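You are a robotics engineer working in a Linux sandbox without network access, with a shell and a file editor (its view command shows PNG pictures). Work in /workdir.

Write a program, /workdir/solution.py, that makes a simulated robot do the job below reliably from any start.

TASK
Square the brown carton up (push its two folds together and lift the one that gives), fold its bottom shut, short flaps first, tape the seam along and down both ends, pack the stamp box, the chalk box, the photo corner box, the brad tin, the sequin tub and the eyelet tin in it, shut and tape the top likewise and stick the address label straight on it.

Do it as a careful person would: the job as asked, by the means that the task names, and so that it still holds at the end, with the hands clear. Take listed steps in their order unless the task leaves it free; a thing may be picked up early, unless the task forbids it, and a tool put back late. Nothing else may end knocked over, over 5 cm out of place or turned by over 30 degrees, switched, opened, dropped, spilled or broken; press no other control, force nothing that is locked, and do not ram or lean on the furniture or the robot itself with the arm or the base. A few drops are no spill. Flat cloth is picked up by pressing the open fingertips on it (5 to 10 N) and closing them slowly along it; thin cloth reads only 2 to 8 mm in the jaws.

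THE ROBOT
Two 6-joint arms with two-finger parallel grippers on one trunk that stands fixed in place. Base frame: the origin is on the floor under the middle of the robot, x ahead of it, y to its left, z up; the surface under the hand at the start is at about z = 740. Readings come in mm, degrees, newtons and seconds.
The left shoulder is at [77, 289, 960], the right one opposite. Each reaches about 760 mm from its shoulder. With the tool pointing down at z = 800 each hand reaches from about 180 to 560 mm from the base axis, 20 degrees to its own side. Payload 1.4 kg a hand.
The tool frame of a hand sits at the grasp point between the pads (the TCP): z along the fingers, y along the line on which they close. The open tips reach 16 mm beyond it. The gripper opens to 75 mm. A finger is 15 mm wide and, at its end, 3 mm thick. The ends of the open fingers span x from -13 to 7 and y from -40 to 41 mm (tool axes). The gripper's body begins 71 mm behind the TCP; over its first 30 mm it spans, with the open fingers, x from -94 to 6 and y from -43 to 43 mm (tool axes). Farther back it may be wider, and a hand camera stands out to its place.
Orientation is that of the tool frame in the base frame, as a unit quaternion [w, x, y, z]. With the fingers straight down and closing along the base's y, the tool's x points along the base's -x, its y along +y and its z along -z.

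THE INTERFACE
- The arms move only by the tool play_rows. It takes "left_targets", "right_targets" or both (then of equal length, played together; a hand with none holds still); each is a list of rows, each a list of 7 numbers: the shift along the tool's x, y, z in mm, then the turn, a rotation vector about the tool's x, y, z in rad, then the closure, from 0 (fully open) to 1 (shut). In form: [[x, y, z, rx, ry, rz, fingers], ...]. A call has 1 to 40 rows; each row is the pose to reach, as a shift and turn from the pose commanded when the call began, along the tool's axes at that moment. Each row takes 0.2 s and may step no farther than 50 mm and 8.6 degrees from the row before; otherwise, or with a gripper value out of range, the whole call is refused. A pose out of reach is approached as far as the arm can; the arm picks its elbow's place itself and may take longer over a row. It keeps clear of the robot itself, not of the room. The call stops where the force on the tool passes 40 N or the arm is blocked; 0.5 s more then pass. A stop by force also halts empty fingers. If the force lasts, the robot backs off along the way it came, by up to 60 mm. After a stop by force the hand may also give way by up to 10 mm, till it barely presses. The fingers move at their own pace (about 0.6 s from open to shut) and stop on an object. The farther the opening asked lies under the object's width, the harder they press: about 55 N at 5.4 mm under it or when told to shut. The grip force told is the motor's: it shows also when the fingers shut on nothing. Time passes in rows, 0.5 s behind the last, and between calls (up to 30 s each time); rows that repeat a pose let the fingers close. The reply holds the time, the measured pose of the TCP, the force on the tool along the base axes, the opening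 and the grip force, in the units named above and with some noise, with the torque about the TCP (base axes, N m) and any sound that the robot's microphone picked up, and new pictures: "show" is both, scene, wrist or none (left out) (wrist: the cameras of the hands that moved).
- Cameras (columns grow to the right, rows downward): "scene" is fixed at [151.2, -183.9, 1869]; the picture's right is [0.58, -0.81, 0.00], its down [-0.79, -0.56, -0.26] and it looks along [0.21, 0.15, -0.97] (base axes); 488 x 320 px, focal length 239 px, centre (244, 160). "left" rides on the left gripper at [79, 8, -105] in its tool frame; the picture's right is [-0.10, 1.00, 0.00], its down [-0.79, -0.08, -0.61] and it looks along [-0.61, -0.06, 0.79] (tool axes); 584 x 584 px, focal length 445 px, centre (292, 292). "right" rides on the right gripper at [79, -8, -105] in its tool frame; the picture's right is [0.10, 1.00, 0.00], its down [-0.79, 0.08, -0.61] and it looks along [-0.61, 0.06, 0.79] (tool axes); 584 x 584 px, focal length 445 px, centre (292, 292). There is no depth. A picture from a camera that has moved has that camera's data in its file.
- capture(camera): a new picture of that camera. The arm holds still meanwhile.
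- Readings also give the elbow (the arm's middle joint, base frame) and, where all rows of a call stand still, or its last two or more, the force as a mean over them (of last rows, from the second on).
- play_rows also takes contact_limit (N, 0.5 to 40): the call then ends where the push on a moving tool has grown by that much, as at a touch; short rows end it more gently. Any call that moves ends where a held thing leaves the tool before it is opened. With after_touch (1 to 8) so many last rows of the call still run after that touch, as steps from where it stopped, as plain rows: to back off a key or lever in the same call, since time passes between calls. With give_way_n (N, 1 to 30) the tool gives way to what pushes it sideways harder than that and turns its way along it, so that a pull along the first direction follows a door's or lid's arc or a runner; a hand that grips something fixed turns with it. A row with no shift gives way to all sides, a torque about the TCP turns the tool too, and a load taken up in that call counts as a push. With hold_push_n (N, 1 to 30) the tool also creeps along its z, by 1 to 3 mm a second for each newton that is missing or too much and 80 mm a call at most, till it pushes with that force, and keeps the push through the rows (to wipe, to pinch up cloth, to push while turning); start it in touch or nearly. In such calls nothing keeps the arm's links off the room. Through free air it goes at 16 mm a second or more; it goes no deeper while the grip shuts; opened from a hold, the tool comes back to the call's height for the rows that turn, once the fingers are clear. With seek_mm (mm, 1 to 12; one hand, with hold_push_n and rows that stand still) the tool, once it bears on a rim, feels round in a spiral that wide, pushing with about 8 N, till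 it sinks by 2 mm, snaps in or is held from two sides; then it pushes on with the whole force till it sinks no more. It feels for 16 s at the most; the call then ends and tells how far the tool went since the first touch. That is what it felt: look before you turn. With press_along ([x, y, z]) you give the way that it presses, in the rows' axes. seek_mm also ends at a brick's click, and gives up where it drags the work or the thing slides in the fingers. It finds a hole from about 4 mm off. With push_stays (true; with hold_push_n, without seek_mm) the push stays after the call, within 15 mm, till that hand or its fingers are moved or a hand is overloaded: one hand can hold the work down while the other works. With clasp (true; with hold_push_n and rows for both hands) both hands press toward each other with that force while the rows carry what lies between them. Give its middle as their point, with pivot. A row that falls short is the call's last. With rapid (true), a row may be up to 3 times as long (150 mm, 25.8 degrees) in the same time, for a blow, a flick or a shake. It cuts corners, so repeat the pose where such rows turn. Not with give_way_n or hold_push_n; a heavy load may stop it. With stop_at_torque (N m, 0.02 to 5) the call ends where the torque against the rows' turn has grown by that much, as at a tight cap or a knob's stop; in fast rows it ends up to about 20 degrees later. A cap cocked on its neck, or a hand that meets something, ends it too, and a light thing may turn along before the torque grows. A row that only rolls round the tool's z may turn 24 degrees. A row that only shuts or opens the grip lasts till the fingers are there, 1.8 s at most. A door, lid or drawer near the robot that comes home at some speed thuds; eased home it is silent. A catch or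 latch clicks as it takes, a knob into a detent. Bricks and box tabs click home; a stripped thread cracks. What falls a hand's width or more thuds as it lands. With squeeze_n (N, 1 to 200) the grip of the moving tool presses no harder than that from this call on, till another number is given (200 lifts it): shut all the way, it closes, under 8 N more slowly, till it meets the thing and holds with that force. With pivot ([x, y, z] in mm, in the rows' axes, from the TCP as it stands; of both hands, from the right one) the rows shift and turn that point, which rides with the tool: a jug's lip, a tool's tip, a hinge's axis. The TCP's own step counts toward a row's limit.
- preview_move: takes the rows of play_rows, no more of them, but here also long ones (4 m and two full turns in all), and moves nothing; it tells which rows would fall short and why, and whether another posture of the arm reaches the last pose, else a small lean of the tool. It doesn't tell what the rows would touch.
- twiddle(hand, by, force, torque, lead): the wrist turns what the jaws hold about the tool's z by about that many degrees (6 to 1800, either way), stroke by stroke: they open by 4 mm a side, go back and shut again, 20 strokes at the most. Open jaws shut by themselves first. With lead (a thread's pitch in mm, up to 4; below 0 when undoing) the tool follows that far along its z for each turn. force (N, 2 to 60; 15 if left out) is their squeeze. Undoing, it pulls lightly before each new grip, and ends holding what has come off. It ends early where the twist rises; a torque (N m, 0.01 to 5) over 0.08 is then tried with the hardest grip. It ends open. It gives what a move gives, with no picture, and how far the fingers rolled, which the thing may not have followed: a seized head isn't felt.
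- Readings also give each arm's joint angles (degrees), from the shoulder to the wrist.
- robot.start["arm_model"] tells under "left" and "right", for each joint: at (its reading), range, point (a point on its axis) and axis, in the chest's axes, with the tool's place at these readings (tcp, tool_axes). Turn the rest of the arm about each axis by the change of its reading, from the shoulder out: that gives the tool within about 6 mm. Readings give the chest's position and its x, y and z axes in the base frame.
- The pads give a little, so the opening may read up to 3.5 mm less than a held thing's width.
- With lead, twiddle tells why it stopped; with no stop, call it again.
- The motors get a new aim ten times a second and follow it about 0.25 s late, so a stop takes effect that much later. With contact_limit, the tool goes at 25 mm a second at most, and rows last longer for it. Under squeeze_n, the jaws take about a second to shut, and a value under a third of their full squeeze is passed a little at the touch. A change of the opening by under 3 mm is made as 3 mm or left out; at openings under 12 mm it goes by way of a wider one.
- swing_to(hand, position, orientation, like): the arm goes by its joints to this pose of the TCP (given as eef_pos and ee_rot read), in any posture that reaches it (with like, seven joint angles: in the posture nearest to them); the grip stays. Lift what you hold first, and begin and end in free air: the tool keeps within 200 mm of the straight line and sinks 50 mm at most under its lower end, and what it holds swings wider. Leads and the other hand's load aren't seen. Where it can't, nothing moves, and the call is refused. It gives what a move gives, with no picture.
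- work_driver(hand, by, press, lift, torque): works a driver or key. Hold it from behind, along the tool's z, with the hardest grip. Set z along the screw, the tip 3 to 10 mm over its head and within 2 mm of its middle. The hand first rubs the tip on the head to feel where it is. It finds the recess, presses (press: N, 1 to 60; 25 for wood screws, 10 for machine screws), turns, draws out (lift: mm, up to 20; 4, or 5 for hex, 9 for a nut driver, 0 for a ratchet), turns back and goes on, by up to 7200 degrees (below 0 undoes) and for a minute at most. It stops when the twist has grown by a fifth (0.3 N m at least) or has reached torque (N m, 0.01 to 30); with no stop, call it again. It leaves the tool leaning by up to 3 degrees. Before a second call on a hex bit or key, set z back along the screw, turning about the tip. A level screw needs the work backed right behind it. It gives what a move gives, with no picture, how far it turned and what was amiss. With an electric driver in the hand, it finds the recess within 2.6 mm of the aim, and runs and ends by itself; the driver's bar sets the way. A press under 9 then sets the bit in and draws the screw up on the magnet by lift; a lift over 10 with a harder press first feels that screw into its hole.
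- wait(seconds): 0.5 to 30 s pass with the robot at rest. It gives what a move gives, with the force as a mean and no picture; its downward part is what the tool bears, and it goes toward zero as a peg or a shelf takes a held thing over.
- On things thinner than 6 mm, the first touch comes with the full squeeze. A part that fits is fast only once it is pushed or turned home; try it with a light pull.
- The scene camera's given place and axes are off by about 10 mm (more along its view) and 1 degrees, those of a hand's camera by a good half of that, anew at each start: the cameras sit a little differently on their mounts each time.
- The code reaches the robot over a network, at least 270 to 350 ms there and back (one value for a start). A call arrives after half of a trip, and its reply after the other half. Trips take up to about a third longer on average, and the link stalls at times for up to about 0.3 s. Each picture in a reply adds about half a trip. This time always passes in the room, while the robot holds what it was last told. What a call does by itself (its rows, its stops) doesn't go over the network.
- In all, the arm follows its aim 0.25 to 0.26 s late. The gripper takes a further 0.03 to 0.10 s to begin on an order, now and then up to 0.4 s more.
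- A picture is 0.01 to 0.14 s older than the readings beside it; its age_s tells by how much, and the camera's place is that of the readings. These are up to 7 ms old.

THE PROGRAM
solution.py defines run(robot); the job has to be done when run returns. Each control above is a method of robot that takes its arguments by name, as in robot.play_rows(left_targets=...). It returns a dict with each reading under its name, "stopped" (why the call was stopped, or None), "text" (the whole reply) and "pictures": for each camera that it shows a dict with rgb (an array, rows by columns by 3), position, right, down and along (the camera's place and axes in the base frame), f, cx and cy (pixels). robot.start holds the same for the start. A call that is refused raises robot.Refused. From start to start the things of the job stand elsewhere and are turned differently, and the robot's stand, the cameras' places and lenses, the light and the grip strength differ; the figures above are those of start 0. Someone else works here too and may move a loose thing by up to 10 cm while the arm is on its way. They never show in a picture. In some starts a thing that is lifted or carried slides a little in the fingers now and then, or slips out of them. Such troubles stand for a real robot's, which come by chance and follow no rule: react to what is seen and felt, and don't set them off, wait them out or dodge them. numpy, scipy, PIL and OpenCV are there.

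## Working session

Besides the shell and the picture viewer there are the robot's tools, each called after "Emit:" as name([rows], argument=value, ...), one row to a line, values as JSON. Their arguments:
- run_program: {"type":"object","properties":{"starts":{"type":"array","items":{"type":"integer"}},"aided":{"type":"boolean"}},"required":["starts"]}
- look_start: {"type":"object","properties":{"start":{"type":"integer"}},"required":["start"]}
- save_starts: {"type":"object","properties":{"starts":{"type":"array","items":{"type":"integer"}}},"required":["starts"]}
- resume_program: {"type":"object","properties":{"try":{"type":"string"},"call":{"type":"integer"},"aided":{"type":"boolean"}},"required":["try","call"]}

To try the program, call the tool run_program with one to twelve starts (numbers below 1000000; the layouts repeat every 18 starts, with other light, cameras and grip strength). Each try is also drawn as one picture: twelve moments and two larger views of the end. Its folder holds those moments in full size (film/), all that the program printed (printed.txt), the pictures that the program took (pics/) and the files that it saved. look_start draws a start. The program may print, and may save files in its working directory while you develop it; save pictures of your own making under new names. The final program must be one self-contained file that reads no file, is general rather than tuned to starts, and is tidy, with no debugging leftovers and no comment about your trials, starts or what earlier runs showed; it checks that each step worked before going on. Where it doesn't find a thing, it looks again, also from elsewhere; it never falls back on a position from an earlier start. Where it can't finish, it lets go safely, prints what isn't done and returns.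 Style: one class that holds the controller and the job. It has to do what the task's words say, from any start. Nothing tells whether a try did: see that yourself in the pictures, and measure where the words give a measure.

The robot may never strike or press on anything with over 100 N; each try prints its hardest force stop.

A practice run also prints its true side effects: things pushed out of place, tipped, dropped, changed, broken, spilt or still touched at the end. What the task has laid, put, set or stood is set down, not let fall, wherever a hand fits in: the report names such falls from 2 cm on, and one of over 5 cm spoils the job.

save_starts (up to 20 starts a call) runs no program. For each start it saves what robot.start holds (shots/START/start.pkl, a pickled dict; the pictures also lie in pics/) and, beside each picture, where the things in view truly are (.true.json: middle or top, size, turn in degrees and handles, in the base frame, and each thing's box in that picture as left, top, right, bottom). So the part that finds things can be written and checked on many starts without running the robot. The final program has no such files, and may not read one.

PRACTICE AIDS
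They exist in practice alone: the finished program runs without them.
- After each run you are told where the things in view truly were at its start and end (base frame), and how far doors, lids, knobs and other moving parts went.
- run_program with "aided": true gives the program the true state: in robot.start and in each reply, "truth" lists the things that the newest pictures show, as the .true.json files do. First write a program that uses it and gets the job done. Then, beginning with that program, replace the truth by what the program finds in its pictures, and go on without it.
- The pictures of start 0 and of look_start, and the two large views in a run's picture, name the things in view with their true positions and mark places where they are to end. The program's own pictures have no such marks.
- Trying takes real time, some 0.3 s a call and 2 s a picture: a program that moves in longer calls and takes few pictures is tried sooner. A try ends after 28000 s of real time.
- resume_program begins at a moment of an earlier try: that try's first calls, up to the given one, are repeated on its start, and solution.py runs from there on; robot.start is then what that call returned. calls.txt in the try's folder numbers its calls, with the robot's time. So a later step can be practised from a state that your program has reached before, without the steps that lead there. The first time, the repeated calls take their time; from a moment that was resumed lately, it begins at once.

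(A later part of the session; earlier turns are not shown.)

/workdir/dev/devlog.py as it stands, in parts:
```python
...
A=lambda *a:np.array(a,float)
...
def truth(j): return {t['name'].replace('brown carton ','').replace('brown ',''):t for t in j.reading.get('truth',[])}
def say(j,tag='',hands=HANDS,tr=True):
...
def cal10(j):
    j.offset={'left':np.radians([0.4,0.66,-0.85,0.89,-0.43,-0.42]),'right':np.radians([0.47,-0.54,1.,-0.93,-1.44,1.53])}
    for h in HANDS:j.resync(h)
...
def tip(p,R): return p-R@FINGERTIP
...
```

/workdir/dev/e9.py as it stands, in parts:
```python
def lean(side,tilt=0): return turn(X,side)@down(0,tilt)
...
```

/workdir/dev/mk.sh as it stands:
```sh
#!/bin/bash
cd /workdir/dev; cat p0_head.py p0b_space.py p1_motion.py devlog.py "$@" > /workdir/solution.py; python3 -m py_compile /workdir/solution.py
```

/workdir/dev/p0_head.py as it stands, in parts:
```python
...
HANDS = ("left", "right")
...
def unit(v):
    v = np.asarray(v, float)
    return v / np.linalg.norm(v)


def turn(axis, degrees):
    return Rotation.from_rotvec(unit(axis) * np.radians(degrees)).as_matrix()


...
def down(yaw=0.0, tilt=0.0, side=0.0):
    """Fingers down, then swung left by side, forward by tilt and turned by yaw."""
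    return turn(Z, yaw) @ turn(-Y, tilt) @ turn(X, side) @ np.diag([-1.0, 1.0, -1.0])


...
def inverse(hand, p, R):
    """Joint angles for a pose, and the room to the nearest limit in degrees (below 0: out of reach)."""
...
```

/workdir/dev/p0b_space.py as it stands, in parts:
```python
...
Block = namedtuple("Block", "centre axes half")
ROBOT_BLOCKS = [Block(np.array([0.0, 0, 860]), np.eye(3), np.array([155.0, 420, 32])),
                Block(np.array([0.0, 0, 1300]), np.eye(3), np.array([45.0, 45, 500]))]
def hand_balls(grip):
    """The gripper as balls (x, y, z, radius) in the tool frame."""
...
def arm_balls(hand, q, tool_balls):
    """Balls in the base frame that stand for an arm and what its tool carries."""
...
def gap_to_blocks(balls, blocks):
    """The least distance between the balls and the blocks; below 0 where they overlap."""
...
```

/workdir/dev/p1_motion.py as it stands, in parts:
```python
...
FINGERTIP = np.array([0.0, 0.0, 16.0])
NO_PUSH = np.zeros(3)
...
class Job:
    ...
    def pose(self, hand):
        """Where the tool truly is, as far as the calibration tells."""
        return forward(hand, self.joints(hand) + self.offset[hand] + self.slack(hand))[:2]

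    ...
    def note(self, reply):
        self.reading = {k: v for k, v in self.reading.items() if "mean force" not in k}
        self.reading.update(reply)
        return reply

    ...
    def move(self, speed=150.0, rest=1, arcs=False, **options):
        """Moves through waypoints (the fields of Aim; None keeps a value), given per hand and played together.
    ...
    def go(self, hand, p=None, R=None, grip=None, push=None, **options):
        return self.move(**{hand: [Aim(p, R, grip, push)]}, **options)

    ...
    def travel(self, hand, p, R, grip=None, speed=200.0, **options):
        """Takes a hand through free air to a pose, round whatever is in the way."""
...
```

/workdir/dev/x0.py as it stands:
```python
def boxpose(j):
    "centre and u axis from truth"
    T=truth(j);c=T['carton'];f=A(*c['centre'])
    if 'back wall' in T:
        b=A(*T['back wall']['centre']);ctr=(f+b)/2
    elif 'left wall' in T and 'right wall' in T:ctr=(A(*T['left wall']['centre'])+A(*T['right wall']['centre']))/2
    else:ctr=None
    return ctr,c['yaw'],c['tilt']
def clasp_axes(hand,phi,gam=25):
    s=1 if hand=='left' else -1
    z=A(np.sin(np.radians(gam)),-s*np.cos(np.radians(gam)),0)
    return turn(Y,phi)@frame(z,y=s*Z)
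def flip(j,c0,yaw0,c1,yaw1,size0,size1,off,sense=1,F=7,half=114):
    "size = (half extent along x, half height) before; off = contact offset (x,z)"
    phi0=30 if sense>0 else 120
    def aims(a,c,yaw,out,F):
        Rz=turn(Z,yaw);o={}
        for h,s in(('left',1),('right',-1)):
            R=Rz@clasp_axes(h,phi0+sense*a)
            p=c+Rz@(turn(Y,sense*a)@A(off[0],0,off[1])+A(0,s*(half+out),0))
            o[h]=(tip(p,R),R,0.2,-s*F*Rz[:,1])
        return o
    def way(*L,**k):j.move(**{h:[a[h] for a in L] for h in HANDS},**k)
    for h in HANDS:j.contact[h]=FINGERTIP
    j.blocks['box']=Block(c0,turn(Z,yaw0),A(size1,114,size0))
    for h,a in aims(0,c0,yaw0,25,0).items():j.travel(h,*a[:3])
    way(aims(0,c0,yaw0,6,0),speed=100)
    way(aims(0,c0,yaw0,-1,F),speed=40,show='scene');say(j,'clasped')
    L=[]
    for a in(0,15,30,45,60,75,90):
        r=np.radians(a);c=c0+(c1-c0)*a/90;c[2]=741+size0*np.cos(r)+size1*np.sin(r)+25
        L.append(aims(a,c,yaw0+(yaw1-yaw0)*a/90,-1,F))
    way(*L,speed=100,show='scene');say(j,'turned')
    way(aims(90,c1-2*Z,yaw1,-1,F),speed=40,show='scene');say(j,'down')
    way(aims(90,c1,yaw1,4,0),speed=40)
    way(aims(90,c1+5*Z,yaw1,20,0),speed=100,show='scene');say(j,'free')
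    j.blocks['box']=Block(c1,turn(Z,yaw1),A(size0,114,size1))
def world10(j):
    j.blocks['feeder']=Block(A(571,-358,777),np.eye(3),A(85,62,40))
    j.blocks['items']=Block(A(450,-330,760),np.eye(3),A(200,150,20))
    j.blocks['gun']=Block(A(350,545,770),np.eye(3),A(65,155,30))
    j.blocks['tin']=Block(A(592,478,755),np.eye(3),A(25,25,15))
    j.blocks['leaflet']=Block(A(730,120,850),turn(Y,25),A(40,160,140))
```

Emit:
resume_program(try="026_start10", call=29, aided=true)

```text
start 10: the program ran to its end; ended at 122 s after 15 calls; force stops 0; side effects: swap chalks is still touched; picture: runs/029_start10/film.png
truly, at the start (base frame, mm): brown carton middle [425.0, 120.0, 743.0], turned -90.0 degrees; stamp box middle [292.0, -210.0, 756.0], turned -115.0 degrees; brown carton inside top [380.0, 120.0, 825.0], turned -90.0 degrees; chalk box middle [455.0, -221.0, 752.0], turned 52.0 degrees; photo corner box middle [447.0, -447.0, 757.0], turned -46.0 degrees; brad tin middle [598.0, -246.0, 752.0], turned -57.0 degrees; sequin tub middle [318.0, -399.0, 759.0], turned -71.0 degrees; eyelet tin middle [584.0, 459.0, 755.0], turned -74.0 degrees; address label middle [545.0, -358.0, 815.0], turned -90.0 degrees; brown carton left bottom flap middle [338.0, 150.0, 750.0], turned to 0.0 degrees (shut 90.0, open 0.0); brown carton front bottom flap middle [334.0, 120.0, 743.0], turned to 0.0 degrees (shut 90.0, open 0.0); brown carton left wall middle [425.0, 150.0, 750.0], turned to 2.0 degrees (shut 90.0, open 0.0); brown carton back bottom flap middle [334.0, -40.0, 753.0], turned to 0.0 degrees (shut 90.0, open 0.0); brown carton back wall middle [425.0, -40.0, 753.0], turned to 178.0 degrees (shut 90.0, open 0.0); brown carton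 left top flap middle [512.0, 150.0, 750.0], turned to 0.0 degrees (shut 90.0, open 0.0); brown carton front top flap middle [516.0, 120.0, 743.0], turned to 0.0 degrees (shut 90.0, open 0.0)
truly, at the end (base frame, mm): brown carton middle [428.0, 11.0, 743.0], turned -88.0 degrees; stamp box middle [292.0, -210.0, 756.0], turned -115.0 degrees; eyelet tin middle [592.0, 478.0, 755.0], turned -83.0 degrees; brown carton left wall middle [425.0, 120.0, 825.0], turned to 88.0 degrees (shut 90.0, open 0.0); brown carton right wall middle [432.0, -104.0, 825.0], turned to 88.0 degrees (shut 90.0, open 0.0); brown carton left bottom flap middle [337.0, 117.0, 825.0], turned to 0.0 degrees (shut 90.0, open 0.0); brown carton right bottom flap middle [345.0, -107.0, 825.0], turned to 0.0 degrees (shut 90.0, open 0.0); brown carton left top flap middle [512.0, 122.0, 825.0], turned to 1.2 degrees (shut 90.0, open 0.0); brown carton right top flap middle [520.0, -101.0, 825.0], turned to 0.0 degrees (shut 90.0, open 0.0); brown carton back wall middle [429.0, 5.0, 907.0], turned to 92.0 degrees (shut 90.0, open 0.0); brown carton back bottom flap middle [337.0, 2.0, 907.0], turned to 0.0 degrees (shut 90.0, open 0.0); brown carton back top flap middle [520.0, 9.0, 907.0], turned to 0.0 degrees (shut 90.0, open 0.0); brown carton front bottom flap middle [337.0, 8.0, 743.0], turned to 0.1 degrees (shut 90.0, open 0.0); brown carton front top flap middle [520.0, 14.0, 744.0], turned to 1.0 degrees (shut 90.0, open 0.0); carton leaflet middle [744.0, 40.0, 873.0], turned -90.0 degrees; red tape gun middle [315.0, 554.0, 769.0], turned 90.0 degrees
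truly, parts that move: brown carton left bottom flap turns from 90 (shut) to 0 (open) degrees: 0 at the start, 0 to 0 on the way, 0 at the end; brown carton front bottom flap turns from 90 (shut) to 0 (open) degrees: 0 at the start, 0 to 0.1 on the way, 0.1 at the end; brown carton left wall turns from 90 (shut) to 0 (open) degrees: 2 at the start, 2 to 89.7 on the way, 88 at the end; brown carton back bottom flap turns from 90 (shut) to 0 (open) degrees: 0 at the start, 0 to 0 on the way, 0 at the end; brown carton back wall turns from 90 (shut) to 0 (open) degrees: 178 at the start, 90.3 to 178 on the way, 92 at the end; brown carton left top flap turns from 90 (shut) to 0 (open) degrees: 0 at the start, 0 to 1.2 on the way, 1.2 at the end; brown carton front top flap turns from 90 (shut) to 0 (open) degrees: 0 at the start, 0 to 1 on the way, 1 at the end; brown carton right wall turns from 90 (shut) to 0 (open) degrees: 88.1 at the start, 88 to 89.7 on the way, 88 at the end
state 0.0 /workdir/runs/028_start10/states.pkl
[1 fast] t=86 | l p[415. 139. 887.] e[2.3 0.1 8.7] er2.6 F[ 4.  8. -5.] w60 | r p[ 428. -116.  891.] e[ 6.6 -0.  12.1] er3.4 F[-2. -4. -4.] w60
      bB:0 bT:0 bW:91 fB:0 fT:0 lB:0 lT:1 lW:89 rB:0 rT:0 rW:89 carton[424.0, 14.0, 743.0] y-87.0 t0
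[2 later] t=86 | l p[415. 139. 887.] e[2.3 0.1 8.7] er2.6 F[ 4.  8. -5.] w60 | r p[ 428. -116.  891.] e[ 6.6 -0.  12.1] er3.4 F[-2. -4. -4.] w60
      bB:0 bT:0 bW:91 fB:0 fT:0 lB:0 lT:1 lW:89 rB:0 rT:0 rW:89 carton[424.0, 14.0, 743.0] y-87.0 t0
[8 (45, 25, 0.2, 6)] t=110 | l p[411. 139. 868.] e[-2.4 -0.3 -2. ] er0.3 F[ 5.  8. -7.] w60 | r p[ 421. -118.  866.] e[-1.7 -2.3 -3.7] er0.7 F[ 4. -8. -5.] w60
      bB:0 bT:0 bW:92 fB:0 fT:1 lB:0 lT:1 lW:88 rB:0 rT:0 rW:88 carton[427.0, 15.0, 743.0] y-86.0 t0
[9 later] t=110 | l p[411. 139. 868.] e[-2.4 -0.3 -2. ] er0.3 F[ 5.  8. -7.] w60 | r p[ 421. -118.  866.] e[-1.7 -2.3 -3.7] er0.7 F[ 4. -8. -5.] w60
      bB:0 bT:0 bW:92 fB:0 fT:1 lB:0 lT:1 lW:88 rB:0 rT:0 rW:88 carton[427.0, 15.0, 743.0] y-86.0 t0
[13 (45, 8, 0.2, 6)] t=119 | l p[413. 138. 865.] e[-4.  -2.7 -1.8] er2.7 F[ 6.  4. -7.] w60 | r p[ 423. -118.  864.] e[-3.3 -1.7 -2.6] er1.1 F[ 4. -5. -6.] w60
      bB:0 bT:0 bW:90 fB:0 fT:1 lB:0 lT:1 lW:90 rB:0 rT:0 rW:90 carton[428.0, 11.0, 743.0] y-88.0 t0
[14 later] t=119 | l p[413. 138. 865.] e[-4.  -2.7 -1.8] er2.7 F[ 6.  4. -7.] w60 | r p[ 423. -118.  864.] e[-3.3 -1.7 -2.6] er1.1 F[ 4. -5. -6.] w60
      bB:0 bT:0 bW:90 fB:0 fT:1 lB:0 lT:1 lW:90 rB:0 rT:0 rW:90 carton[428.0, 11.0, 743.0] y-88.0 t0
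```

```bash
cd /workdir/dev; cat > e12.py <<'E'
def experiment(j):
    def trial(name,Rf,g,F,dz,cp=FINGERTIP):
        j.note(j.robot.capture(camera='scene'));c0,yaw,_=boxpose(j);Rz=turn(Z,yaw+90)
        def aims(out,F,up=0):
            o={}
            for h,s in(('left',1),('right',-1)):
                R=Rz@Rf(h,s);j.contact[h]=cp
                o[h]=(c0+Rz@A(0,s*(114+out),dz+up)-R@cp,R,g,-s*F*Rz[:,1])
            return o
        def way(*L,**k):j.move(**{h:[a[h] for a in L] for h in HANDS},**k)
        j.blocks['box']=Block(c0,Rz,A(131,114,84))
        for h,a in aims(22,0).items():j.travel(h,*a[:3])
        way(aims(8,0),speed=40)
        way(aims(0,F),speed=40)
        way(aims(0,F,20),speed=40,rest=1,show='scene');say(j,name)
        way(aims(0,F),aims(20,0),speed=40)
    j.move(left=[(j.aim['left'].p+20*Y,None,None,NO_PUSH)],right=[(j.aim['right'].p-20*Y,None,None,NO_PUSH)])
    trial('closed square',lambda h,s:clasp_axes(h,70,3),1,4,35)
    trial('outer face',lambda h,s:lean(-s*25,15),1,5,45)
    trial('outer face steep',lambda h,s:lean(-s*60,15),1,5,45)
E
./mk.sh x0.py e12.py
```

```text
(no output)
```

```bash
cd /workdir/dev; cat >> x0.py <<'E'
def lean(side,tilt=0): return turn(X,side)@down(0,tilt)
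E
./mk.sh x0.py e12.py
```

```text
(no output)
```

Emit:
resume_program(try="026_start10", call=29, aided=true)

```text
start 10: the program ran to its end; ended at 87 s after 2 calls; force stops 0; side effects: none; picture: runs/030_start10/film.png
truly, at the start (base frame, mm): brown carton middle [425.0, 120.0, 743.0], turned -90.0 degrees; stamp box middle [292.0, -210.0, 756.0], turned -115.0 degrees; brown carton inside top [380.0, 120.0, 825.0], turned -90.0 degrees; chalk box middle [455.0, -221.0, 752.0], turned 52.0 degrees; photo corner box middle [447.0, -447.0, 757.0], turned -46.0 degrees; brad tin middle [598.0, -246.0, 752.0], turned -57.0 degrees; sequin tub middle [318.0, -399.0, 759.0], turned -71.0 degrees; eyelet tin middle [584.0, 459.0, 755.0], turned -74.0 degrees; address label middle [545.0, -358.0, 815.0], turned -90.0 degrees; brown carton left bottom flap middle [338.0, 150.0, 750.0], turned to 0.0 degrees (shut 90.0, open 0.0); brown carton front bottom flap middle [334.0, 120.0, 743.0], turned to 0.0 degrees (shut 90.0, open 0.0); brown carton left wall middle [425.0, 150.0, 750.0], turned to 2.0 degrees (shut 90.0, open 0.0); brown carton back bottom flap middle [334.0, -40.0, 753.0], turned to 0.0 degrees (shut 90.0, open 0.0); brown carton back wall middle [425.0, -40.0, 753.0], turned to 178.0 degrees (shut 90.0, open 0.0); brown carton left top flap middle [512.0, 150.0, 750.0], turned to 0.0 degrees (shut 90.0, open 0.0); brown carton front top flap middle [516.0, 120.0, 743.0], turned to 0.0 degrees (shut 90.0, open 0.0)
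truly, at the end (base frame, mm): brown carton middle [423.0, 13.0, 743.0], turned -88.0 degrees; stamp box middle [292.0, -210.0, 756.0], turned -115.0 degrees; sequin tub middle [318.0, -399.0, 759.0], turned -71.0 degrees; eyelet tin middle [592.0, 478.0, 755.0], turned -83.0 degrees; brown carton right wall middle [428.0, -101.0, 825.0], turned to 88.0 degrees (shut 90.0, open 0.0); brown carton left wall middle [419.0, 122.0, 825.0], turned to 88.0 degrees (shut 90.0, open 0.0); brown carton right bottom flap middle [341.0, -105.0, 825.0], turned to 0.0 degrees (shut 90.0, open 0.0); brown carton left bottom flap middle [331.0, 119.0, 825.0], turned to 0.0 degrees (shut 90.0, open 0.0); brown carton left top flap middle [506.0, 125.0, 825.0], turned to 1.2 degrees (shut 90.0, open 0.0); brown carton right top flap middle [515.0, -97.0, 825.0], turned to 0.0 degrees (shut 90.0, open 0.0); brown carton back wall middle [423.0, 8.0, 907.0], turned to 92.0 degrees (shut 90.0, open 0.0); brown carton back bottom flap middle [332.0, 4.0, 907.0], turned to 0.0 degrees (shut 90.0, open 0.0); brown carton back top flap middle [515.0, 12.0, 907.0], turned to 0.0 degrees (shut 90.0, open 0.0); brown carton front bottom flap middle [332.0, 9.0, 743.0], turned to 0.1 degrees (shut 90.0, open 0.0); brown carton front top flap middle [515.0, 17.0, 743.0], turned to 0.1 degrees (shut 90.0, open 0.0); carton leaflet middle [744.0, 40.0, 873.0], turned -90.0 degrees
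truly, parts that move: brown carton left bottom flap turns from 90 (shut) to 0 (open) degrees: 0 at the start, 0 to 0 on the way, 0 at the end; brown carton front bottom flap turns from 90 (shut) to 0 (open) degrees: 0 at the start, 0 to 0.1 on the way, 0.1 at the end; brown carton left wall turns from 90 (shut) to 0 (open) degrees: 2 at the start, 2 to 89.1 on the way, 88 at the end; brown carton back bottom flap turns from 90 (shut) to 0 (open) degrees: 0 at the start, 0 to 0 on the way, 0 at the end; brown carton back wall turns from 90 (shut) to 0 (open) degrees: 178 at the start, 90.9 to 178 on the way, 92 at the end; brown carton left top flap turns from 90 (shut) to 0 (open) degrees: 0 at the start, 0 to 1.2 on the way, 1.2 at the end; brown carton front top flap turns from 90 (shut) to 0 (open) degrees: 0 at the start, 0 to 0.1 on the way, 0.1 at the end; brown carton right wall turns from 90 (shut) to 0 (open) degrees: 88.1 at the start, 88 to 89.1 on the way, 88 at the end
state 0.0 /workdir/runs/029_start10/states.pkl
Traceback (most recent call last):
  File "solution.py", line 460, in run
  File "solution.py", line 536, in experiment
  File "solution.py", line 530, in trial
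  File "solution.py", line 402, in travel
<run_path>.Trouble: the left hand cannot reach [417. 162. 861.]
```

```bash
cd /workdir/dev; python3 - <<'E'
s=open('e12.py').read()
s=s[:s.index("    trial('closed square'")]+'''    for a in[('outer face',lambda h,s:lean(-s*22,15),1,5,50),('outer face steep',lambda h,s:lean(-s*55,15),1,5,45),('closed square',lambda h,s:clasp_axes(h,45,6),1,4,35)]:
        try:trial(*a)
        except Trouble as e:print(e)
'''
open('e12.py','w').write(s)
E
./mk.sh x0.py e12.py
```

```text
(no output)
```

Emit:
resume_program(try="026_start10", call=29, aided=true)

```text
start 10: the program ran to its end; ended at 141 s after 22 calls; force stops 0; side effects: none; picture: runs/031_start10/film.png
truly, at the start (base frame, mm): brown carton middle [425.0, 120.0, 743.0], turned -90.0 degrees; stamp box middle [292.0, -210.0, 756.0], turned -115.0 degrees; brown carton inside top [380.0, 120.0, 825.0], turned -90.0 degrees; chalk box middle [455.0, -221.0, 752.0], turned 52.0 degrees; photo corner box middle [447.0, -447.0, 757.0], turned -46.0 degrees; brad tin middle [598.0, -246.0, 752.0], turned -57.0 degrees; sequin tub middle [318.0, -399.0, 759.0], turned -71.0 degrees; eyelet tin middle [584.0, 459.0, 755.0], turned -74.0 degrees; address label middle [545.0, -358.0, 815.0], turned -90.0 degrees; brown carton left bottom flap middle [338.0, 150.0, 750.0], turned to 0.0 degrees (shut 90.0, open 0.0); brown carton front bottom flap middle [334.0, 120.0, 743.0], turned to 0.0 degrees (shut 90.0, open 0.0); brown carton left wall middle [425.0, 150.0, 750.0], turned to 2.0 degrees (shut 90.0, open 0.0); brown carton back bottom flap middle [334.0, -40.0, 753.0], turned to 0.0 degrees (shut 90.0, open 0.0); brown carton back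 wall middle [425.0, -40.0, 753.0], turned to 178.0 degrees (shut 90.0, open 0.0); brown carton left top flap middle [512.0, 150.0, 750.0], turned to 0.0 degrees (shut 90.0, open 0.0); brown carton front top flap middle [516.0, 120.0, 743.0], turned to 0.0 degrees (shut 90.0, open 0.0)
truly, at the end (base frame, mm): brown carton middle [421.0, 18.0, 743.0], turned -88.0 degrees; stamp box middle [292.0, -210.0, 756.0], turned -115.0 degrees; sequin tub middle [318.0, -399.0, 759.0], turned -71.0 degrees; eyelet tin middle [592.0, 478.0, 755.0], turned -83.0 degrees; brown carton left wall middle [417.0, 126.0, 825.0], turned to 87.8 degrees (shut 90.0, open 0.0); brown carton right wall middle [425.0, -97.0, 825.0], turned to 87.8 degrees (shut 90.0, open 0.0); brown carton left bottom flap middle [330.0, 123.0, 825.0], turned to 0.0 degrees (shut 90.0, open 0.0); brown carton right top flap middle [513.0, -94.0, 825.0], turned to 0.0 degrees (shut 90.0, open 0.0); brown carton left top flap middle [505.0, 129.0, 825.0], turned to 1.2 degrees (shut 90.0, open 0.0); brown carton right bottom flap middle [338.0, -100.0, 825.0], turned to 0.0 degrees (shut 90.0, open 0.0); brown carton back wall middle [421.0, 12.0, 907.0], turned to 92.2 degrees (shut 90.0, open 0.0); brown carton back top flap middle [513.0, 15.0, 907.0], turned to 0.0 degrees (shut 90.0, open 0.0); brown carton back bottom flap middle [330.0, 8.0, 907.0], turned to 0.0 degrees (shut 90.0, open 0.0); brown carton front bottom flap middle [330.0, 14.0, 743.0], turned to 0.2 degrees (shut 90.0, open 0.0); brown carton front top flap middle [512.0, 21.0, 743.0], turned to 0.3 degrees (shut 90.0, open 0.0); carton leaflet middle [744.0, 40.0, 873.0], turned -90.0 degrees
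truly, parts that move: brown carton left bottom flap turns from 90 (shut) to 0 (open) degrees: 0 at the start, 0 to 0 on the way, 0 at the end; brown carton front bottom flap turns from 90 (shut) to 0 (open) degrees: 0 at the start, 0 to 0.2 on the way, 0.2 at the end; brown carton left wall turns from 90 (shut) to 0 (open) degrees: 2 at the start, 2 to 89.1 on the way, 87.8 at the end; brown carton back bottom flap turns from 90 (shut) to 0 (open) degrees: 0 at the start, 0 to 0 on the way, 0 at the end; brown carton back wall turns from 90 (shut) to 0 (open) degrees: 178 at the start, 90.9 to 178 on the way, 92.2 at the end; brown carton left top flap turns from 90 (shut) to 0 (open) degrees: 0 at the start, 0 to 1.2 on the way, 1.2 at the end; brown carton front top flap turns from 90 (shut) to 0 (open) degrees: 0 at the start, 0 to 0.3 on the way, 0.3 at the end; brown carton right wall turns from 90 (shut) to 0 (open) degrees: 88.1 at the start, 87.6 to 89.1 on the way, 87.8 at the end
state 0.0 /workdir/runs/030_start10/states.pkl
[7 outer face] t=106 | l p[413. 129. 904.] e[-1.7 -0.9 -5.5] er0.9 F[-1.  6. -6.] w0 | r p[ 422. -108.  906.] e[-0.7  1.2 -3.2] er0.6 F[ 0. -6. -6.] w0
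      bB:0 bT:0 bW:92 fB:0 fT:0 lB:0 lT:1 lW:88 rB:0 rT:0 rW:88 carton[413.0, 13.0, 756.0] y-87.0 t5
[14 outer face steep] t=119 | l p[414. 138. 896.] e[-0.7 -0.5 -3.1] er0.4 F[ 0.  5. -6.] w0 | r p[ 423. -114.  896.] e[-0.9  0.3 -2.7] er0.6 F[-1. -5. -4.] w0
      bB:0 bT:0 bW:92 fB:0 fT:0 lB:0 lT:1 lW:88 rB:0 rT:0 rW:88 carton[409.0, 15.0, 762.0] y-88.0 t8
[21 closed square] t=138 | l p[409. 141. 876.] e[-6.3 -1.8 -5. ] er1.2 F[ 2.  1. -6.] w0 | r p[ 419. -116.  878.] e[-5.5  0.6 -3.7] er1.7 F[ 5. -2. -5.] w0
      bB:0 bT:0 bW:92 fB:0 fT:0 lB:0 lT:1 lW:88 rB:0 rT:0 rW:88 carton[421.0, 18.0, 743.0] y-88.0 t0
```

```bash
cd /workdir/dev; cat > k2.py <<'E'
exec(open('p0_head.py').read());exec(open('p0b_space.py').read())
np.set_printoptions(precision=0,suppress=True,linewidth=190)
def clasp(s,gam,phi): return turn(Y,phi-90)@turn(X,-s*(90-gam))@down()
ph=(0,15,30,45,75,90,105,120,135)
print(ph)
for gam in(25,35,45,55):
      for xc,yc,z in[(340,0,830),(410,0,830),(410,0,900),(470,0,830),(470,0,900),(410,60,850),(410,-60,850)]:
        o=[];lo=[];pl=[]
        for phi in ph:
            R=clasp(1,gam,phi);p=np.array([xc,yc+114,z])-16*R[:,2]
            q,r=inverse('left',p,R);o.append(r);b=arm_balls('left',q,hand_balls(1));lo.append((b[:,2]-b[:,3]).min()-z);pl.append(gap_to_blocks(b,ROBOT_BLOCKS))
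        print(gam,(xc,yc,z),np.array(o),np.array(lo) if xc==340 else '')
E
python3 k2.py
```

```text
(0, 15, 30, 45, 75, 90, 105, 120, 135)
25 (340, 0, 830) [-43. -15.  14.  22.  24.  23.  22.  21.  20.] [-101.  -85.  -65.  -41.   -4.   -5.  -26.  -47.  -66.]
25 (410, 0, 830) [-22.   3.  26.  26.  24.  23.  22.  22.   3.] 
25 (410, 0, 900) [-4. 22. 26. 26. 24. 23. 22. 13. -5.] 
25 (470, 0, 830) [ -8.  14.  26.  25.  24.  23.  22.   4. -24.] 
25 (470, 0, 900) [  6.  26.  26.  25.  24.  23.  17.  -5. -31.] 
25 (410, 60, 850) [-17.  16.  17.  19.  22.  24.  19.   3. -12.] 
25 (410, -60, 850) [-15.   5.  25.  34.  28.  25.  22.  20.  17.] 
35 (340, 0, 830) [-53. -21.  10.  18.  35.  34.  32.  30.  15.] [-101.  -80.  -54.  -26.   -3.   -3.  -11.  -33.  -55.]
35 (410, 0, 830) [-29.  -1.  26.  35.  35.  33.  32.  17.  -4.] 
35 (410, 0, 900) [ -8.  20.  28.  38.  35.  33.  26.   7. -12.] 
35 (470, 0, 830) [-14.  11.  37.  37.  35.  33.  19.  -6. -25.] 
35 (470, 0, 900) [  2.  28.  38.  37.  35.  33.  12. -21. -33.] 
35 (410, 60, 850) [-24.  11.  27.  30.  32.  33.  21.   3. -15.] 
35 (410, -60, 850) [-20.   4.  28.  37.  39.  35.  32.  27.   5.] 
45 (340, 0, 830) [-62. -26.   6.  16.  40.  44.  41.  27.   9.] [-101.  -75.  -45.  -13.   -2.   -2.   -3.  -21.  -44.]
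45 (410, 0, 830) [-34.  -4.  22.  32.  46.  44.  33.  11. -13.] 
45 (410, 0, 900) [-12.  16.  25.  37.  46.  40.  21.   0. -22.] 
45 (470, 0, 830) [-19.   8.  36.  47.  45.  39.  15. -15. -27.] 
45 (470, 0, 900) [ -2.  27.  39.  50.  45.  30.   5. -23. -34.] 
45 (410, 60, 850) [-32.   6.  22.  33.  43.  40.  21.   1. -21.] 
45 (410, -60, 850) [-23.   5.  26.  36.  50.  45.  37.  16. -10.] 
55 (340, 0, 830) [-66. -26.   4.  15.  42.  54.  40.  22.   3.] [-101.  -71.  -37.   -2.   -2.   -2.   -2.   -9.  -35.]
55 (410, 0, 830) [-38.  -5.  20.  31.  57.  49.  28.   5. -28.] 
55 (410, 0, 900) [-15.  14.  24.  37.  55.  35.  15.  -7. -36.] 
55 (470, 0, 830) [-22.   7.  33.  45.  57.  35.   9. -17. -34.] 
55 (470, 0, 900) [ -4.  27.  37.  51.  49.  25.  -4. -24. -36.] 
55 (410, 60, 850) [-38.   2.  18.  31.  54.  39.  19.  -3. -34.] 
55 (410, -60, 850) [-25.   7.  26.  37.  61.  50.  28.   5. -25.] 
```

```bash
cd /workdir/dev; python3 - <<'E'
s=open('x0.py').read()
s=s.replace("def flip(","""def cone(s,gam,phi): return turn(Y,phi-90)@turn(X,-s*(90-gam))@down()
def flip(""").replace("R=Rz@clasp_axes(h,phi0+sense*a)","R=Rz@cone(s,30,phi0+sense*a)").replace("o[h]=(tip(p,R),R,0.2,","o[h]=(tip(p,R),R,1,").replace("phi0=30 if sense>0 else 120","phi0=32 if sense>0 else 122").replace("half=114","half=117")
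s=s.replace("    way(*L,speed=100,show='scene');say(j,'turned')","    way(*L[:4],speed=100,show='scene');say(j,'half');way(*L[4:],speed=100,show='scene');say(j,'turned')")
open('x0.py','w').write(s)
E
cat > e11.py <<'E'
def experiment(j):
    world10(j)
    flip(j,A(421,12,825),1,A(410,10,872),0,84,131,(-15,15))
    print(boxpose(j))
E
./mk.sh x0.py e11.py
```

```text
(no output)
```

Emit:
resume_program(try="024_start10", call=25, aided=true)

```text
start 10: the program ran to its end; ended at 86 s after 5 calls; force stops 0; side effects: none; picture: runs/032_start10/film.png
truly, at the start (base frame, mm): brown carton middle [425.0, 120.0, 743.0], turned -90.0 degrees; stamp box middle [292.0, -210.0, 756.0], turned -115.0 degrees; brown carton inside top [380.0, 120.0, 825.0], turned -90.0 degrees; chalk box middle [455.0, -221.0, 752.0], turned 52.0 degrees; photo corner box middle [447.0, -447.0, 757.0], turned -46.0 degrees; brad tin middle [598.0, -246.0, 752.0], turned -57.0 degrees; sequin tub middle [318.0, -399.0, 759.0], turned -71.0 degrees; eyelet tin middle [584.0, 459.0, 755.0], turned -74.0 degrees; address label middle [545.0, -358.0, 815.0], turned -90.0 degrees; brown carton left bottom flap middle [338.0, 150.0, 750.0], turned to 0.0 degrees (shut 90.0, open 0.0); brown carton front bottom flap middle [334.0, 120.0, 743.0], turned to 0.0 degrees (shut 90.0, open 0.0); brown carton left wall middle [425.0, 150.0, 750.0], turned to 2.0 degrees (shut 90.0, open 0.0); brown carton back bottom flap middle [334.0, -40.0, 753.0], turned to 0.0 degrees (shut 90.0, open 0.0); brown carton back wall middle [425.0, -40.0, 753.0], turned to 178.0 degrees (shut 90.0, open 0.0); brown carton left top flap middle [512.0, 150.0, 750.0], turned to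 0.0 degrees (shut 90.0, open 0.0); brown carton front top flap middle [516.0, 120.0, 743.0], turned to 0.0 degrees (shut 90.0, open 0.0)
truly, at the end (base frame, mm): brown carton middle [423.0, 15.0, 743.0], turned -88.0 degrees; stamp box middle [292.0, -210.0, 756.0], turned -115.0 degrees; brown carton inside top [379.0, 13.0, 825.0], turned -88.0 degrees; sequin tub middle [318.0, -399.0, 759.0], turned -71.0 degrees; eyelet tin middle [592.0, 478.0, 755.0], turned -83.0 degrees; brown carton back wall middle [424.0, 10.0, 907.0], turned to 92.0 degrees (shut 90.0, open 0.0); brown carton left wall middle [419.0, 124.0, 825.0], turned to 88.0 degrees (shut 90.0, open 0.0); brown carton right wall middle [428.0, -99.0, 825.0], turned to 88.0 degrees (shut 90.0, open 0.0); brown carton back bottom flap middle [332.0, 6.0, 907.0], turned to 0.0 degrees (shut 90.0, open 0.0); brown carton right bottom flap middle [340.0, -103.0, 825.0], turned to 0.0 degrees (shut 90.0, open 0.0); brown carton left bottom flap middle [332.0, 121.0, 825.0], turned to 0.0 degrees (shut 90.0, open 0.0); brown carton left top flap middle [507.0, 127.0, 825.0], turned to 1.2 degrees (shut 90.0, open 0.0); brown carton back top flap middle [515.0, 13.0, 907.0], turned to 0.0 degrees (shut 90.0, open 0.0); brown carton right top flap middle [515.0, -96.0, 825.0], turned to 0.0 degrees (shut 90.0, open 0.0); brown carton front bottom flap middle [332.0, 12.0, 743.0], turned to 0.1 degrees (shut 90.0, open 0.0); brown carton front top flap middle [515.0, 19.0, 743.0], turned to 0.1 degrees (shut 90.0, open 0.0)
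truly, parts that move: brown carton left bottom flap turns from 90 (shut) to 0 (open) degrees: 0 at the start, 0 to 0 on the way, 0 at the end; brown carton front bottom flap turns from 90 (shut) to 0 (open) degrees: 0 at the start, 0 to 0.1 on the way, 0.1 at the end; brown carton left wall turns from 90 (shut) to 0 (open) degrees: 2 at the start, 2 to 88.3 on the way, 88 at the end; brown carton back bottom flap turns from 90 (shut) to 0 (open) degrees: 0 at the start, 0 to 0 on the way, 0 at the end; brown carton back wall turns from 90 (shut) to 0 (open) degrees: 178 at the start, 91.7 to 178 on the way, 92 at the end; brown carton left top flap turns from 90 (shut) to 0 (open) degrees: 0 at the start, 0 to 1.2 on the way, 1.2 at the end; brown carton front top flap turns from 90 (shut) to 0 (open) degrees: 0 at the start, 0 to 0.1 on the way, 0.1 at the end; brown carton right wall turns from 90 (shut) to 0 (open) degrees: 88.1 at the start, 88 to 88.3 on the way, 88 at the end
state 0.0 /workdir/runs/026_start10/states.pkl
[4 clasped] t=81 | l p[390. 137. 842.] e[-7.4 -4.  -2.6] er1.8 F[1. 9. 5.] w0 | r p[ 393. -115.  841.] e[-8.4  3.3 -2.8] er2.1 F[ 2. -7.  4.] w0
      bB:0 bT:0 bW:92 fB:0 fT:0 lB:0 lT:1 lW:88 rB:0 rT:0 rW:88 carton[423.0, 15.0, 743.0] y-88.0 t0
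[5 half] t=85 | l p[407. 127. 957.] e[ -5.1 -13.8   9.6] er4.0 F[-9. -2. -1.] w0 | r p[ 408. -105.  956.] e[-6.9 14.1  9.3] er3.7 F[-9.  1. -1.] w0
      bB:0 bT:0 bW:92 fB:0 fT:0 lB:0 lT:1 lW:88 rB:0 rT:0 rW:88 carton[423.0, 15.0, 743.0] y-88.0 t0
Traceback (most recent call last):
  File "solution.py", line 460, in run
  File "solution.py", line 522, in experiment
  File "solution.py", line 508, in flip
  File "solution.py", line 498, in way
  File "solution.py", line 372, in move
  File "solution.py", line 290, in play
<run_path>.Trouble: the left hand cannot reach [429. 140. 919.]
```

```bash
cd /workdir/dev; cat > e12.py <<'E'
def experiment(j):
    def trial(gam,phi,tw,F,dz):
        j.note(j.robot.capture(camera='scene'));c0,yaw,_=boxpose(j);Rz=turn(Z,yaw+90)
        def aims(out,F,up=0):
            o={}
            for h,s in(('left',1),('right',-1)):
                R=Rz@cone(s,gam,phi)@turn(Y,tw)
                o[h]=(tip(c0+Rz@A(0,s*(116+out),dz+up),R),R,1,-s*F*Rz[:,1])
            return o
        def way(*L,**k):j.move(**{h:[a[h] for a in L] for h in HANDS},**k)
        way(aims(18,0),speed=100)
        way(aims(6,0),aims(0,F),speed=40)
        way(aims(0,F,20),speed=40,rest=1,show='scene');t=truth(j)['carton']
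        print((gam,phi,tw,F,dz),np.array(t['centre'])-[c0[0],c0[1],743],t['tilt'],*[(j.pose(h)[0]-j.aim[h].p).round() for h in HANDS])
        way(aims(0,F),aims(18,0),speed=40)
    j.move(left=[(j.aim['left'].p+20*Y,None,None,NO_PUSH)],right=[(j.aim['right'].p-20*Y,None,None,NO_PUSH)])
    for a in[(35,90,15,5,15),(35,90,0,5,15),(35,90,0,10,15),(35,90,-15,5,15),(35,60,0,5,15),(35,35,0,5,15),(50,35,0,5,15),(35,35,15,5,15),(20,90,0,5,15),(50,90,0,5,15)]:
        try:trial(*a)
        except Trouble as e:print(e)
E
./mk.sh x0.py e12.py
```

```text
(no output)
```

Emit:
resume_program(try="032_start10", call=29, aided=true)

```text
start 10: the program ran to its end; ended at 177 s after 51 calls; force stops 0; side effects: none; picture: runs/033_start10/film.png
truly, at the start (base frame, mm): brown carton middle [425.0, 120.0, 743.0], turned -90.0 degrees; stamp box middle [292.0, -210.0, 756.0], turned -115.0 degrees; brown carton inside top [380.0, 120.0, 825.0], turned -90.0 degrees; chalk box middle [455.0, -221.0, 752.0], turned 52.0 degrees; photo corner box middle [447.0, -447.0, 757.0], turned -46.0 degrees; brad tin middle [598.0, -246.0, 752.0], turned -57.0 degrees; sequin tub middle [318.0, -399.0, 759.0], turned -71.0 degrees; eyelet tin middle [584.0, 459.0, 755.0], turned -74.0 degrees; address label middle [545.0, -358.0, 815.0], turned -90.0 degrees; brown carton left bottom flap middle [338.0, 150.0, 750.0], turned to 0.0 degrees (shut 90.0, open 0.0); brown carton front bottom flap middle [334.0, 120.0, 743.0], turned to 0.0 degrees (shut 90.0, open 0.0); brown carton left wall middle [425.0, 150.0, 750.0], turned to 2.0 degrees (shut 90.0, open 0.0); brown carton back bottom flap middle [334.0, -40.0, 753.0], turned to 0.0 degrees (shut 90.0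, open 0.0); brown carton back wall middle [425.0, -40.0, 753.0], turned to 178.0 degrees (shut 90.0, open 0.0); brown carton left top flap middle [512.0, 150.0, 750.0], turned to 0.0 degrees (shut 90.0, open 0.0); brown carton front top flap middle [516.0, 120.0, 743.0], turned to 0.0 degrees (shut 90.0, open 0.0)
truly, at the end (base frame, mm): brown carton middle [414.0, 109.0, 743.0], turned -89.0 degrees; stamp box middle [292.0, -210.0, 756.0], turned -115.0 degrees; sequin tub middle [318.0, -399.0, 759.0], turned -71.0 degrees; eyelet tin middle [592.0, 478.0, 755.0], turned -83.0 degrees; brown carton left wall middle [412.0, 193.0, 821.0], turned to 69.5 degrees (shut 90.0, open 0.0); brown carton right wall middle [417.0, -31.0, 820.0], turned to 69.5 degrees (shut 90.0, open 0.0); brown carton left top flap middle [500.0, 194.0, 821.0], turned to 1.2 degrees (shut 90.0, open 0.0); brown carton right top flap middle [504.0, -29.0, 819.0], turned to 0.0 degrees (shut 90.0, open 0.0); brown carton left bottom flap middle [325.0, 191.0, 821.0], turned to 0.0 degrees (shut 90.0, open 0.0); brown carton right bottom flap middle [329.0, -32.0, 819.0], turned to 0.0 degrees (shut 90.0, open 0.0); brown carton back wall middle [415.0, 53.0, 897.0], turned to 110.5 degrees (shut 90.0, open 0.0); brown carton back top flap middle [506.0, 55.0, 897.0], turned to 0.0 degrees (shut 90.0, open 0.0); brown carton back bottom flap middle [324.0, 51.0, 897.0], turned to 0.0 degrees (shut 90.0, open 0.0); brown carton front top flap middle [505.0, 111.0, 744.0], turned to 0.7 degrees (shut 90.0, open 0.0); brown carton front bottom flap middle [323.0, 107.0, 743.0], turned to 0.1 degrees (shut 90.0, open 0.0); carton leaflet middle [744.0, 40.0, 873.0], turned -90.0 degrees
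truly, parts that move: brown carton left bottom flap turns from 90 (shut) to 0 (open) degrees: 0 at the start, 0 to 0 on the way, 0 at the end; brown carton front bottom flap turns from 90 (shut) to 0 (open) degrees: 0 at the start, 0 to 0.1 on the way, 0.1 at the end; brown carton left wall turns from 90 (shut) to 0 (open) degrees: 2 at the start, 2 to 88.3 on the way, 69.5 at the end; brown carton back bottom flap turns from 90 (shut) to 0 (open) degrees: 0 at the start, 0 to 0 on the way, 0 at the end; brown carton back wall turns from 90 (shut) to 0 (open) degrees: 178 at the start, 91.7 to 178 on the way, 110.5 at the end; brown carton left top flap turns from 90 (shut) to 0 (open) degrees: 0 at the start, 0 to 1.2 on the way, 1.2 at the end; brown carton front top flap turns from 90 (shut) to 0 (open) degrees: 0 at the start, 0 to 0.7 on the way, 0.7 at the end; brown carton right wall turns from 90 (shut) to 0 (open) degrees: 88.1 at the start, 60.4 to 88.3 on the way, 69.5 at the end
state 1.0 /workdir/runs/032_start10/states.pkl
(35, 90, 15, 5, 15) [ 2.  24.5 13. ] 6 [-2. -7.  1.] [-1.  4. -4.]
(35, 90, 0, 5, 15) [ 0.  33.5  9. ] 5 [-2. -9.  3.] [-2.  6. -3.]
(35, 90, 0, 10, 15) [ 3.  38.5 19. ] 1 [-3. -7.  1.] [-4.  4. -5.]
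(35, 90, -15, 5, 15) [ 1. 33. 11.] 5 [-2. -6.  2.] [-3.  6. -1.]
(35, 60, 0, 5, 15) [ 0.5 35.5 10. ] 5 [-1. -5. -0.] [-4.  6. -1.]
(35, 35, 0, 5, 15) [ 1.  35.5 12. ] 6 [-7. -6. -0.] [-4.  6.  0.]
(50, 35, 0, 5, 15) [-3.  33.5  8. ] 4 [ 3. -4.  7.] [-3.  6.  1.]
(35, 35, 15, 5, 15) [ 0. 29.  9.] 5 [-1. -6.  1.] [-2.  4. -2.]
(20, 90, 0, 5, 15) [-5. 25.  8.] 4 [-7. -9. -0.] [-8.  4. -7.]
(50, 90, 0, 5, 15) [-1. 30.  7.] 3 [-2. -5. -1.] [ 0.  6. -5.]
```

```bash
cd /workdir/dev; cat > e13.py <<'E'
def experiment(j):
    cal10(j);world10(j);j.blocks['gun']=Block(A(450,323,770),np.eye(3),A(155,65,30))
    R=down(0,10);a=A(425,170,752)
    j.travel('left',tip(a+40*Z,R),R,1);j.go('left',tip(a,R),push=-20*Z,speed=60)
    b=A(425,-60,755);h='right'
    for side,tilt,g in[(0,0,1),(0,25,1),(0,-10,1),(0,25,.2),(25,0,1),(55,0,1),(55,15,1)]:
        R=lean(side,tilt);o=[]
        for F in(0,10):
            z=0 if F else 25
            j.go(h,tip(b+25*Z,R),R,g,NO_PUSH,speed=100)
            j.go(h,tip(b+z*Z,R),push=-F*Z,speed=60)
            e=[]
            for d in(A(35,0,0),A(-25,0,0),A(0,-35,0),A(0,25,0)):
                j.move(right=[(tip(b+z*Z+d*k,R),) for k in(-.3,1)],speed=60);e.append((j.pose(h)[0]-j.aim[h].p)@unit(d))
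            o.append(e);ez=(j.pose(h)[0]-j.aim[h].p)[2]
        j.go(h,tip(b+25*Z,R),R,g,NO_PUSH,speed=100,show='scene')
        print(side,tilt,g,'lag +x -x -y +y',np.array(o[1])-o[0],round(ez),truth(j)['carton']['centre'])
E
./mk.sh x0.py e13.py
```

```text
(no output)
```

Emit:
run_program(starts=[10], aided=true)

```text
start 10: the program ran to its end; ended at 66 s after 30 calls; force stops 0; side effects: swap carton left is still touched; picture: runs/034_start10/film.png
truly, at the start (base frame, mm): brown carton middle [425.0, 120.0, 743.0], turned -90.0 degrees; stamp box middle [292.0, -210.0, 756.0], turned -115.0 degrees; brown carton inside top [380.0, 120.0, 825.0], turned -90.0 degrees; chalk box middle [455.0, -221.0, 752.0], turned 52.0 degrees; photo corner box middle [447.0, -447.0, 757.0], turned -46.0 degrees; brad tin middle [598.0, -246.0, 752.0], turned -57.0 degrees; sequin tub middle [318.0, -399.0, 759.0], turned -71.0 degrees; eyelet tin middle [584.0, 459.0, 755.0], turned -74.0 degrees; address label middle [545.0, -358.0, 815.0], turned -90.0 degrees; brown carton left bottom flap middle [338.0, 150.0, 750.0], turned to 0.0 degrees (shut 90.0, open 0.0); brown carton front bottom flap middle [334.0, 120.0, 743.0], turned to 0.0 degrees (shut 90.0, open 0.0); brown carton left wall middle [425.0, 150.0, 750.0], turned to 2.0 degrees (shut 90.0, open 0.0); brown carton back bottom flap middle [334.0, -40.0, 753.0], turned to 0.0 degrees (shut 90.0, open 0.0); brown carton back wall middle [425.0, -40.0, 753.0], turned to 178.0 degrees (shut 90.0, open 0.0); brown carton left top flap middle [512.0, 150.0, 750.0], turned to 0.0 degrees (shut 90.0, open 0.0); brown carton front top flap middle [516.0, 120.0, 743.0], turned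 to 0.0 degrees (shut 90.0, open 0.0)
truly, at the end (base frame, mm): brown carton middle [425.0, 120.0, 743.0], turned -90.0 degrees; stamp box middle [292.0, -210.0, 756.0], turned -115.0 degrees; brown carton inside top [381.0, 120.0, 825.0], turned -90.0 degrees; chalk box middle [455.0, -221.0, 752.0], turned 52.0 degrees; photo corner box middle [447.0, -447.0, 757.0], turned -46.0 degrees; brad tin middle [598.0, -246.0, 752.0], turned -57.0 degrees; sequin tub middle [318.0, -399.0, 759.0], turned -71.0 degrees; eyelet tin middle [584.0, 459.0, 755.0], turned -74.0 degrees; address label middle [545.0, -358.0, 815.0], turned -90.0 degrees; brown carton left wall middle [425.0, 150.0, 750.0], turned to 2.0 degrees (shut 90.0, open 0.0); brown carton back wall middle [425.0, -40.0, 753.0], turned to 178.0 degrees (shut 90.0, open 0.0); brown carton left bottom flap middle [338.0, 150.0, 750.0], turned to 0.0 degrees (shut 90.0, open 0.0); brown carton front bottom flap middle [334.0, 120.0, 743.0], turned to 0.1 degrees (shut 90.0, open 0.0); brown carton back top flap middle [517.0, -40.0, 753.0], turned to 0.0 degrees (shut 90.0, open 0.0); brown carton back bottom flap middle [334.0, -40.0, 753.0], turned to 0.0 degrees (shut 90.0, open 0.0); brown carton left top flap middle [513.0, 150.0, 750.0], turned to 0.0 degrees (shut 90.0, open 0.0)
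truly, parts that move: brown carton left bottom flap turns from 90 (shut) to 0 (open) degrees: 0 at the start, 0 to 0 on the way, 0 at the end; brown carton front bottom flap turns from 90 (shut) to 0 (open) degrees: 0 at the start, 0 to 0.1 on the way, 0.1 at the end; brown carton left wall turns from 90 (shut) to 0 (open) degrees: 2 at the start, 2 to 2 on the way, 2 at the end; brown carton back bottom flap turns from 90 (shut) to 0 (open) degrees: 0 at the start, 0 to 0 on the way, 0 at the end; brown carton back wall turns from 90 (shut) to 0 (open) degrees: 178 at the start, 178 to 178 on the way, 178 at the end; brown carton left top flap turns from 90 (shut) to 0 (open) degrees: 0 at the start, 0 to 0 on the way, 0 at the end; brown carton front top flap turns from 90 (shut) to 0 (open) degrees: 0 at the start, 0 to 0 on the way, 0 at the end; brown carton back top flap turns from 90 (shut) to 0 (open) degrees: 0 at the start, 0 to 0 on the way, 0 at the end
0 0 1 lag +x -x -y +y [-38.3 -21.  -26.6 -28.4] -1 [425.0, 120.0, 743.0]
0 25 1 lag +x -x -y +y [-46.4 -12.4 -22.7 -33.1] 0 [425.0, 120.0, 743.0]
Traceback (most recent call last):
  File "solution.py", line 460, in run
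  File "solution.py", line 533, in experiment
  File "solution.py", line 372, in move
  File "solution.py", line 290, in play
<run_path>.Trouble: the right hand cannot reach [451. -60. 796.]
```

```bash
cd /workdir/dev; cat > e12.py <<'E'
def experiment(j):
    def step(dl,dr,tag,F=None):
        k=lambda h,s:None if F is None else A(0,-s*F,0)
        j.move(left=[(j.aim['left'].p+dl,None,None,k('left',1))],right=[(j.aim['right'].p+dr,None,None,k('right',-1))],speed=30,rest=1,show='both');say(j,tag)
    step(A(25,0,0),A(25,0,0),'fwd')
    step(A(0,0,0),A(0,0,0),'F12',12)
    step(A(-25,0,0),A(-25,0,0),'back')
    step(A(0,0,15),A(0,0,15),'up')
    step(A(0,0,15),A(0,0,15),'up')
E
./mk.sh x0.py e12.py
```

```text
(no output)
```

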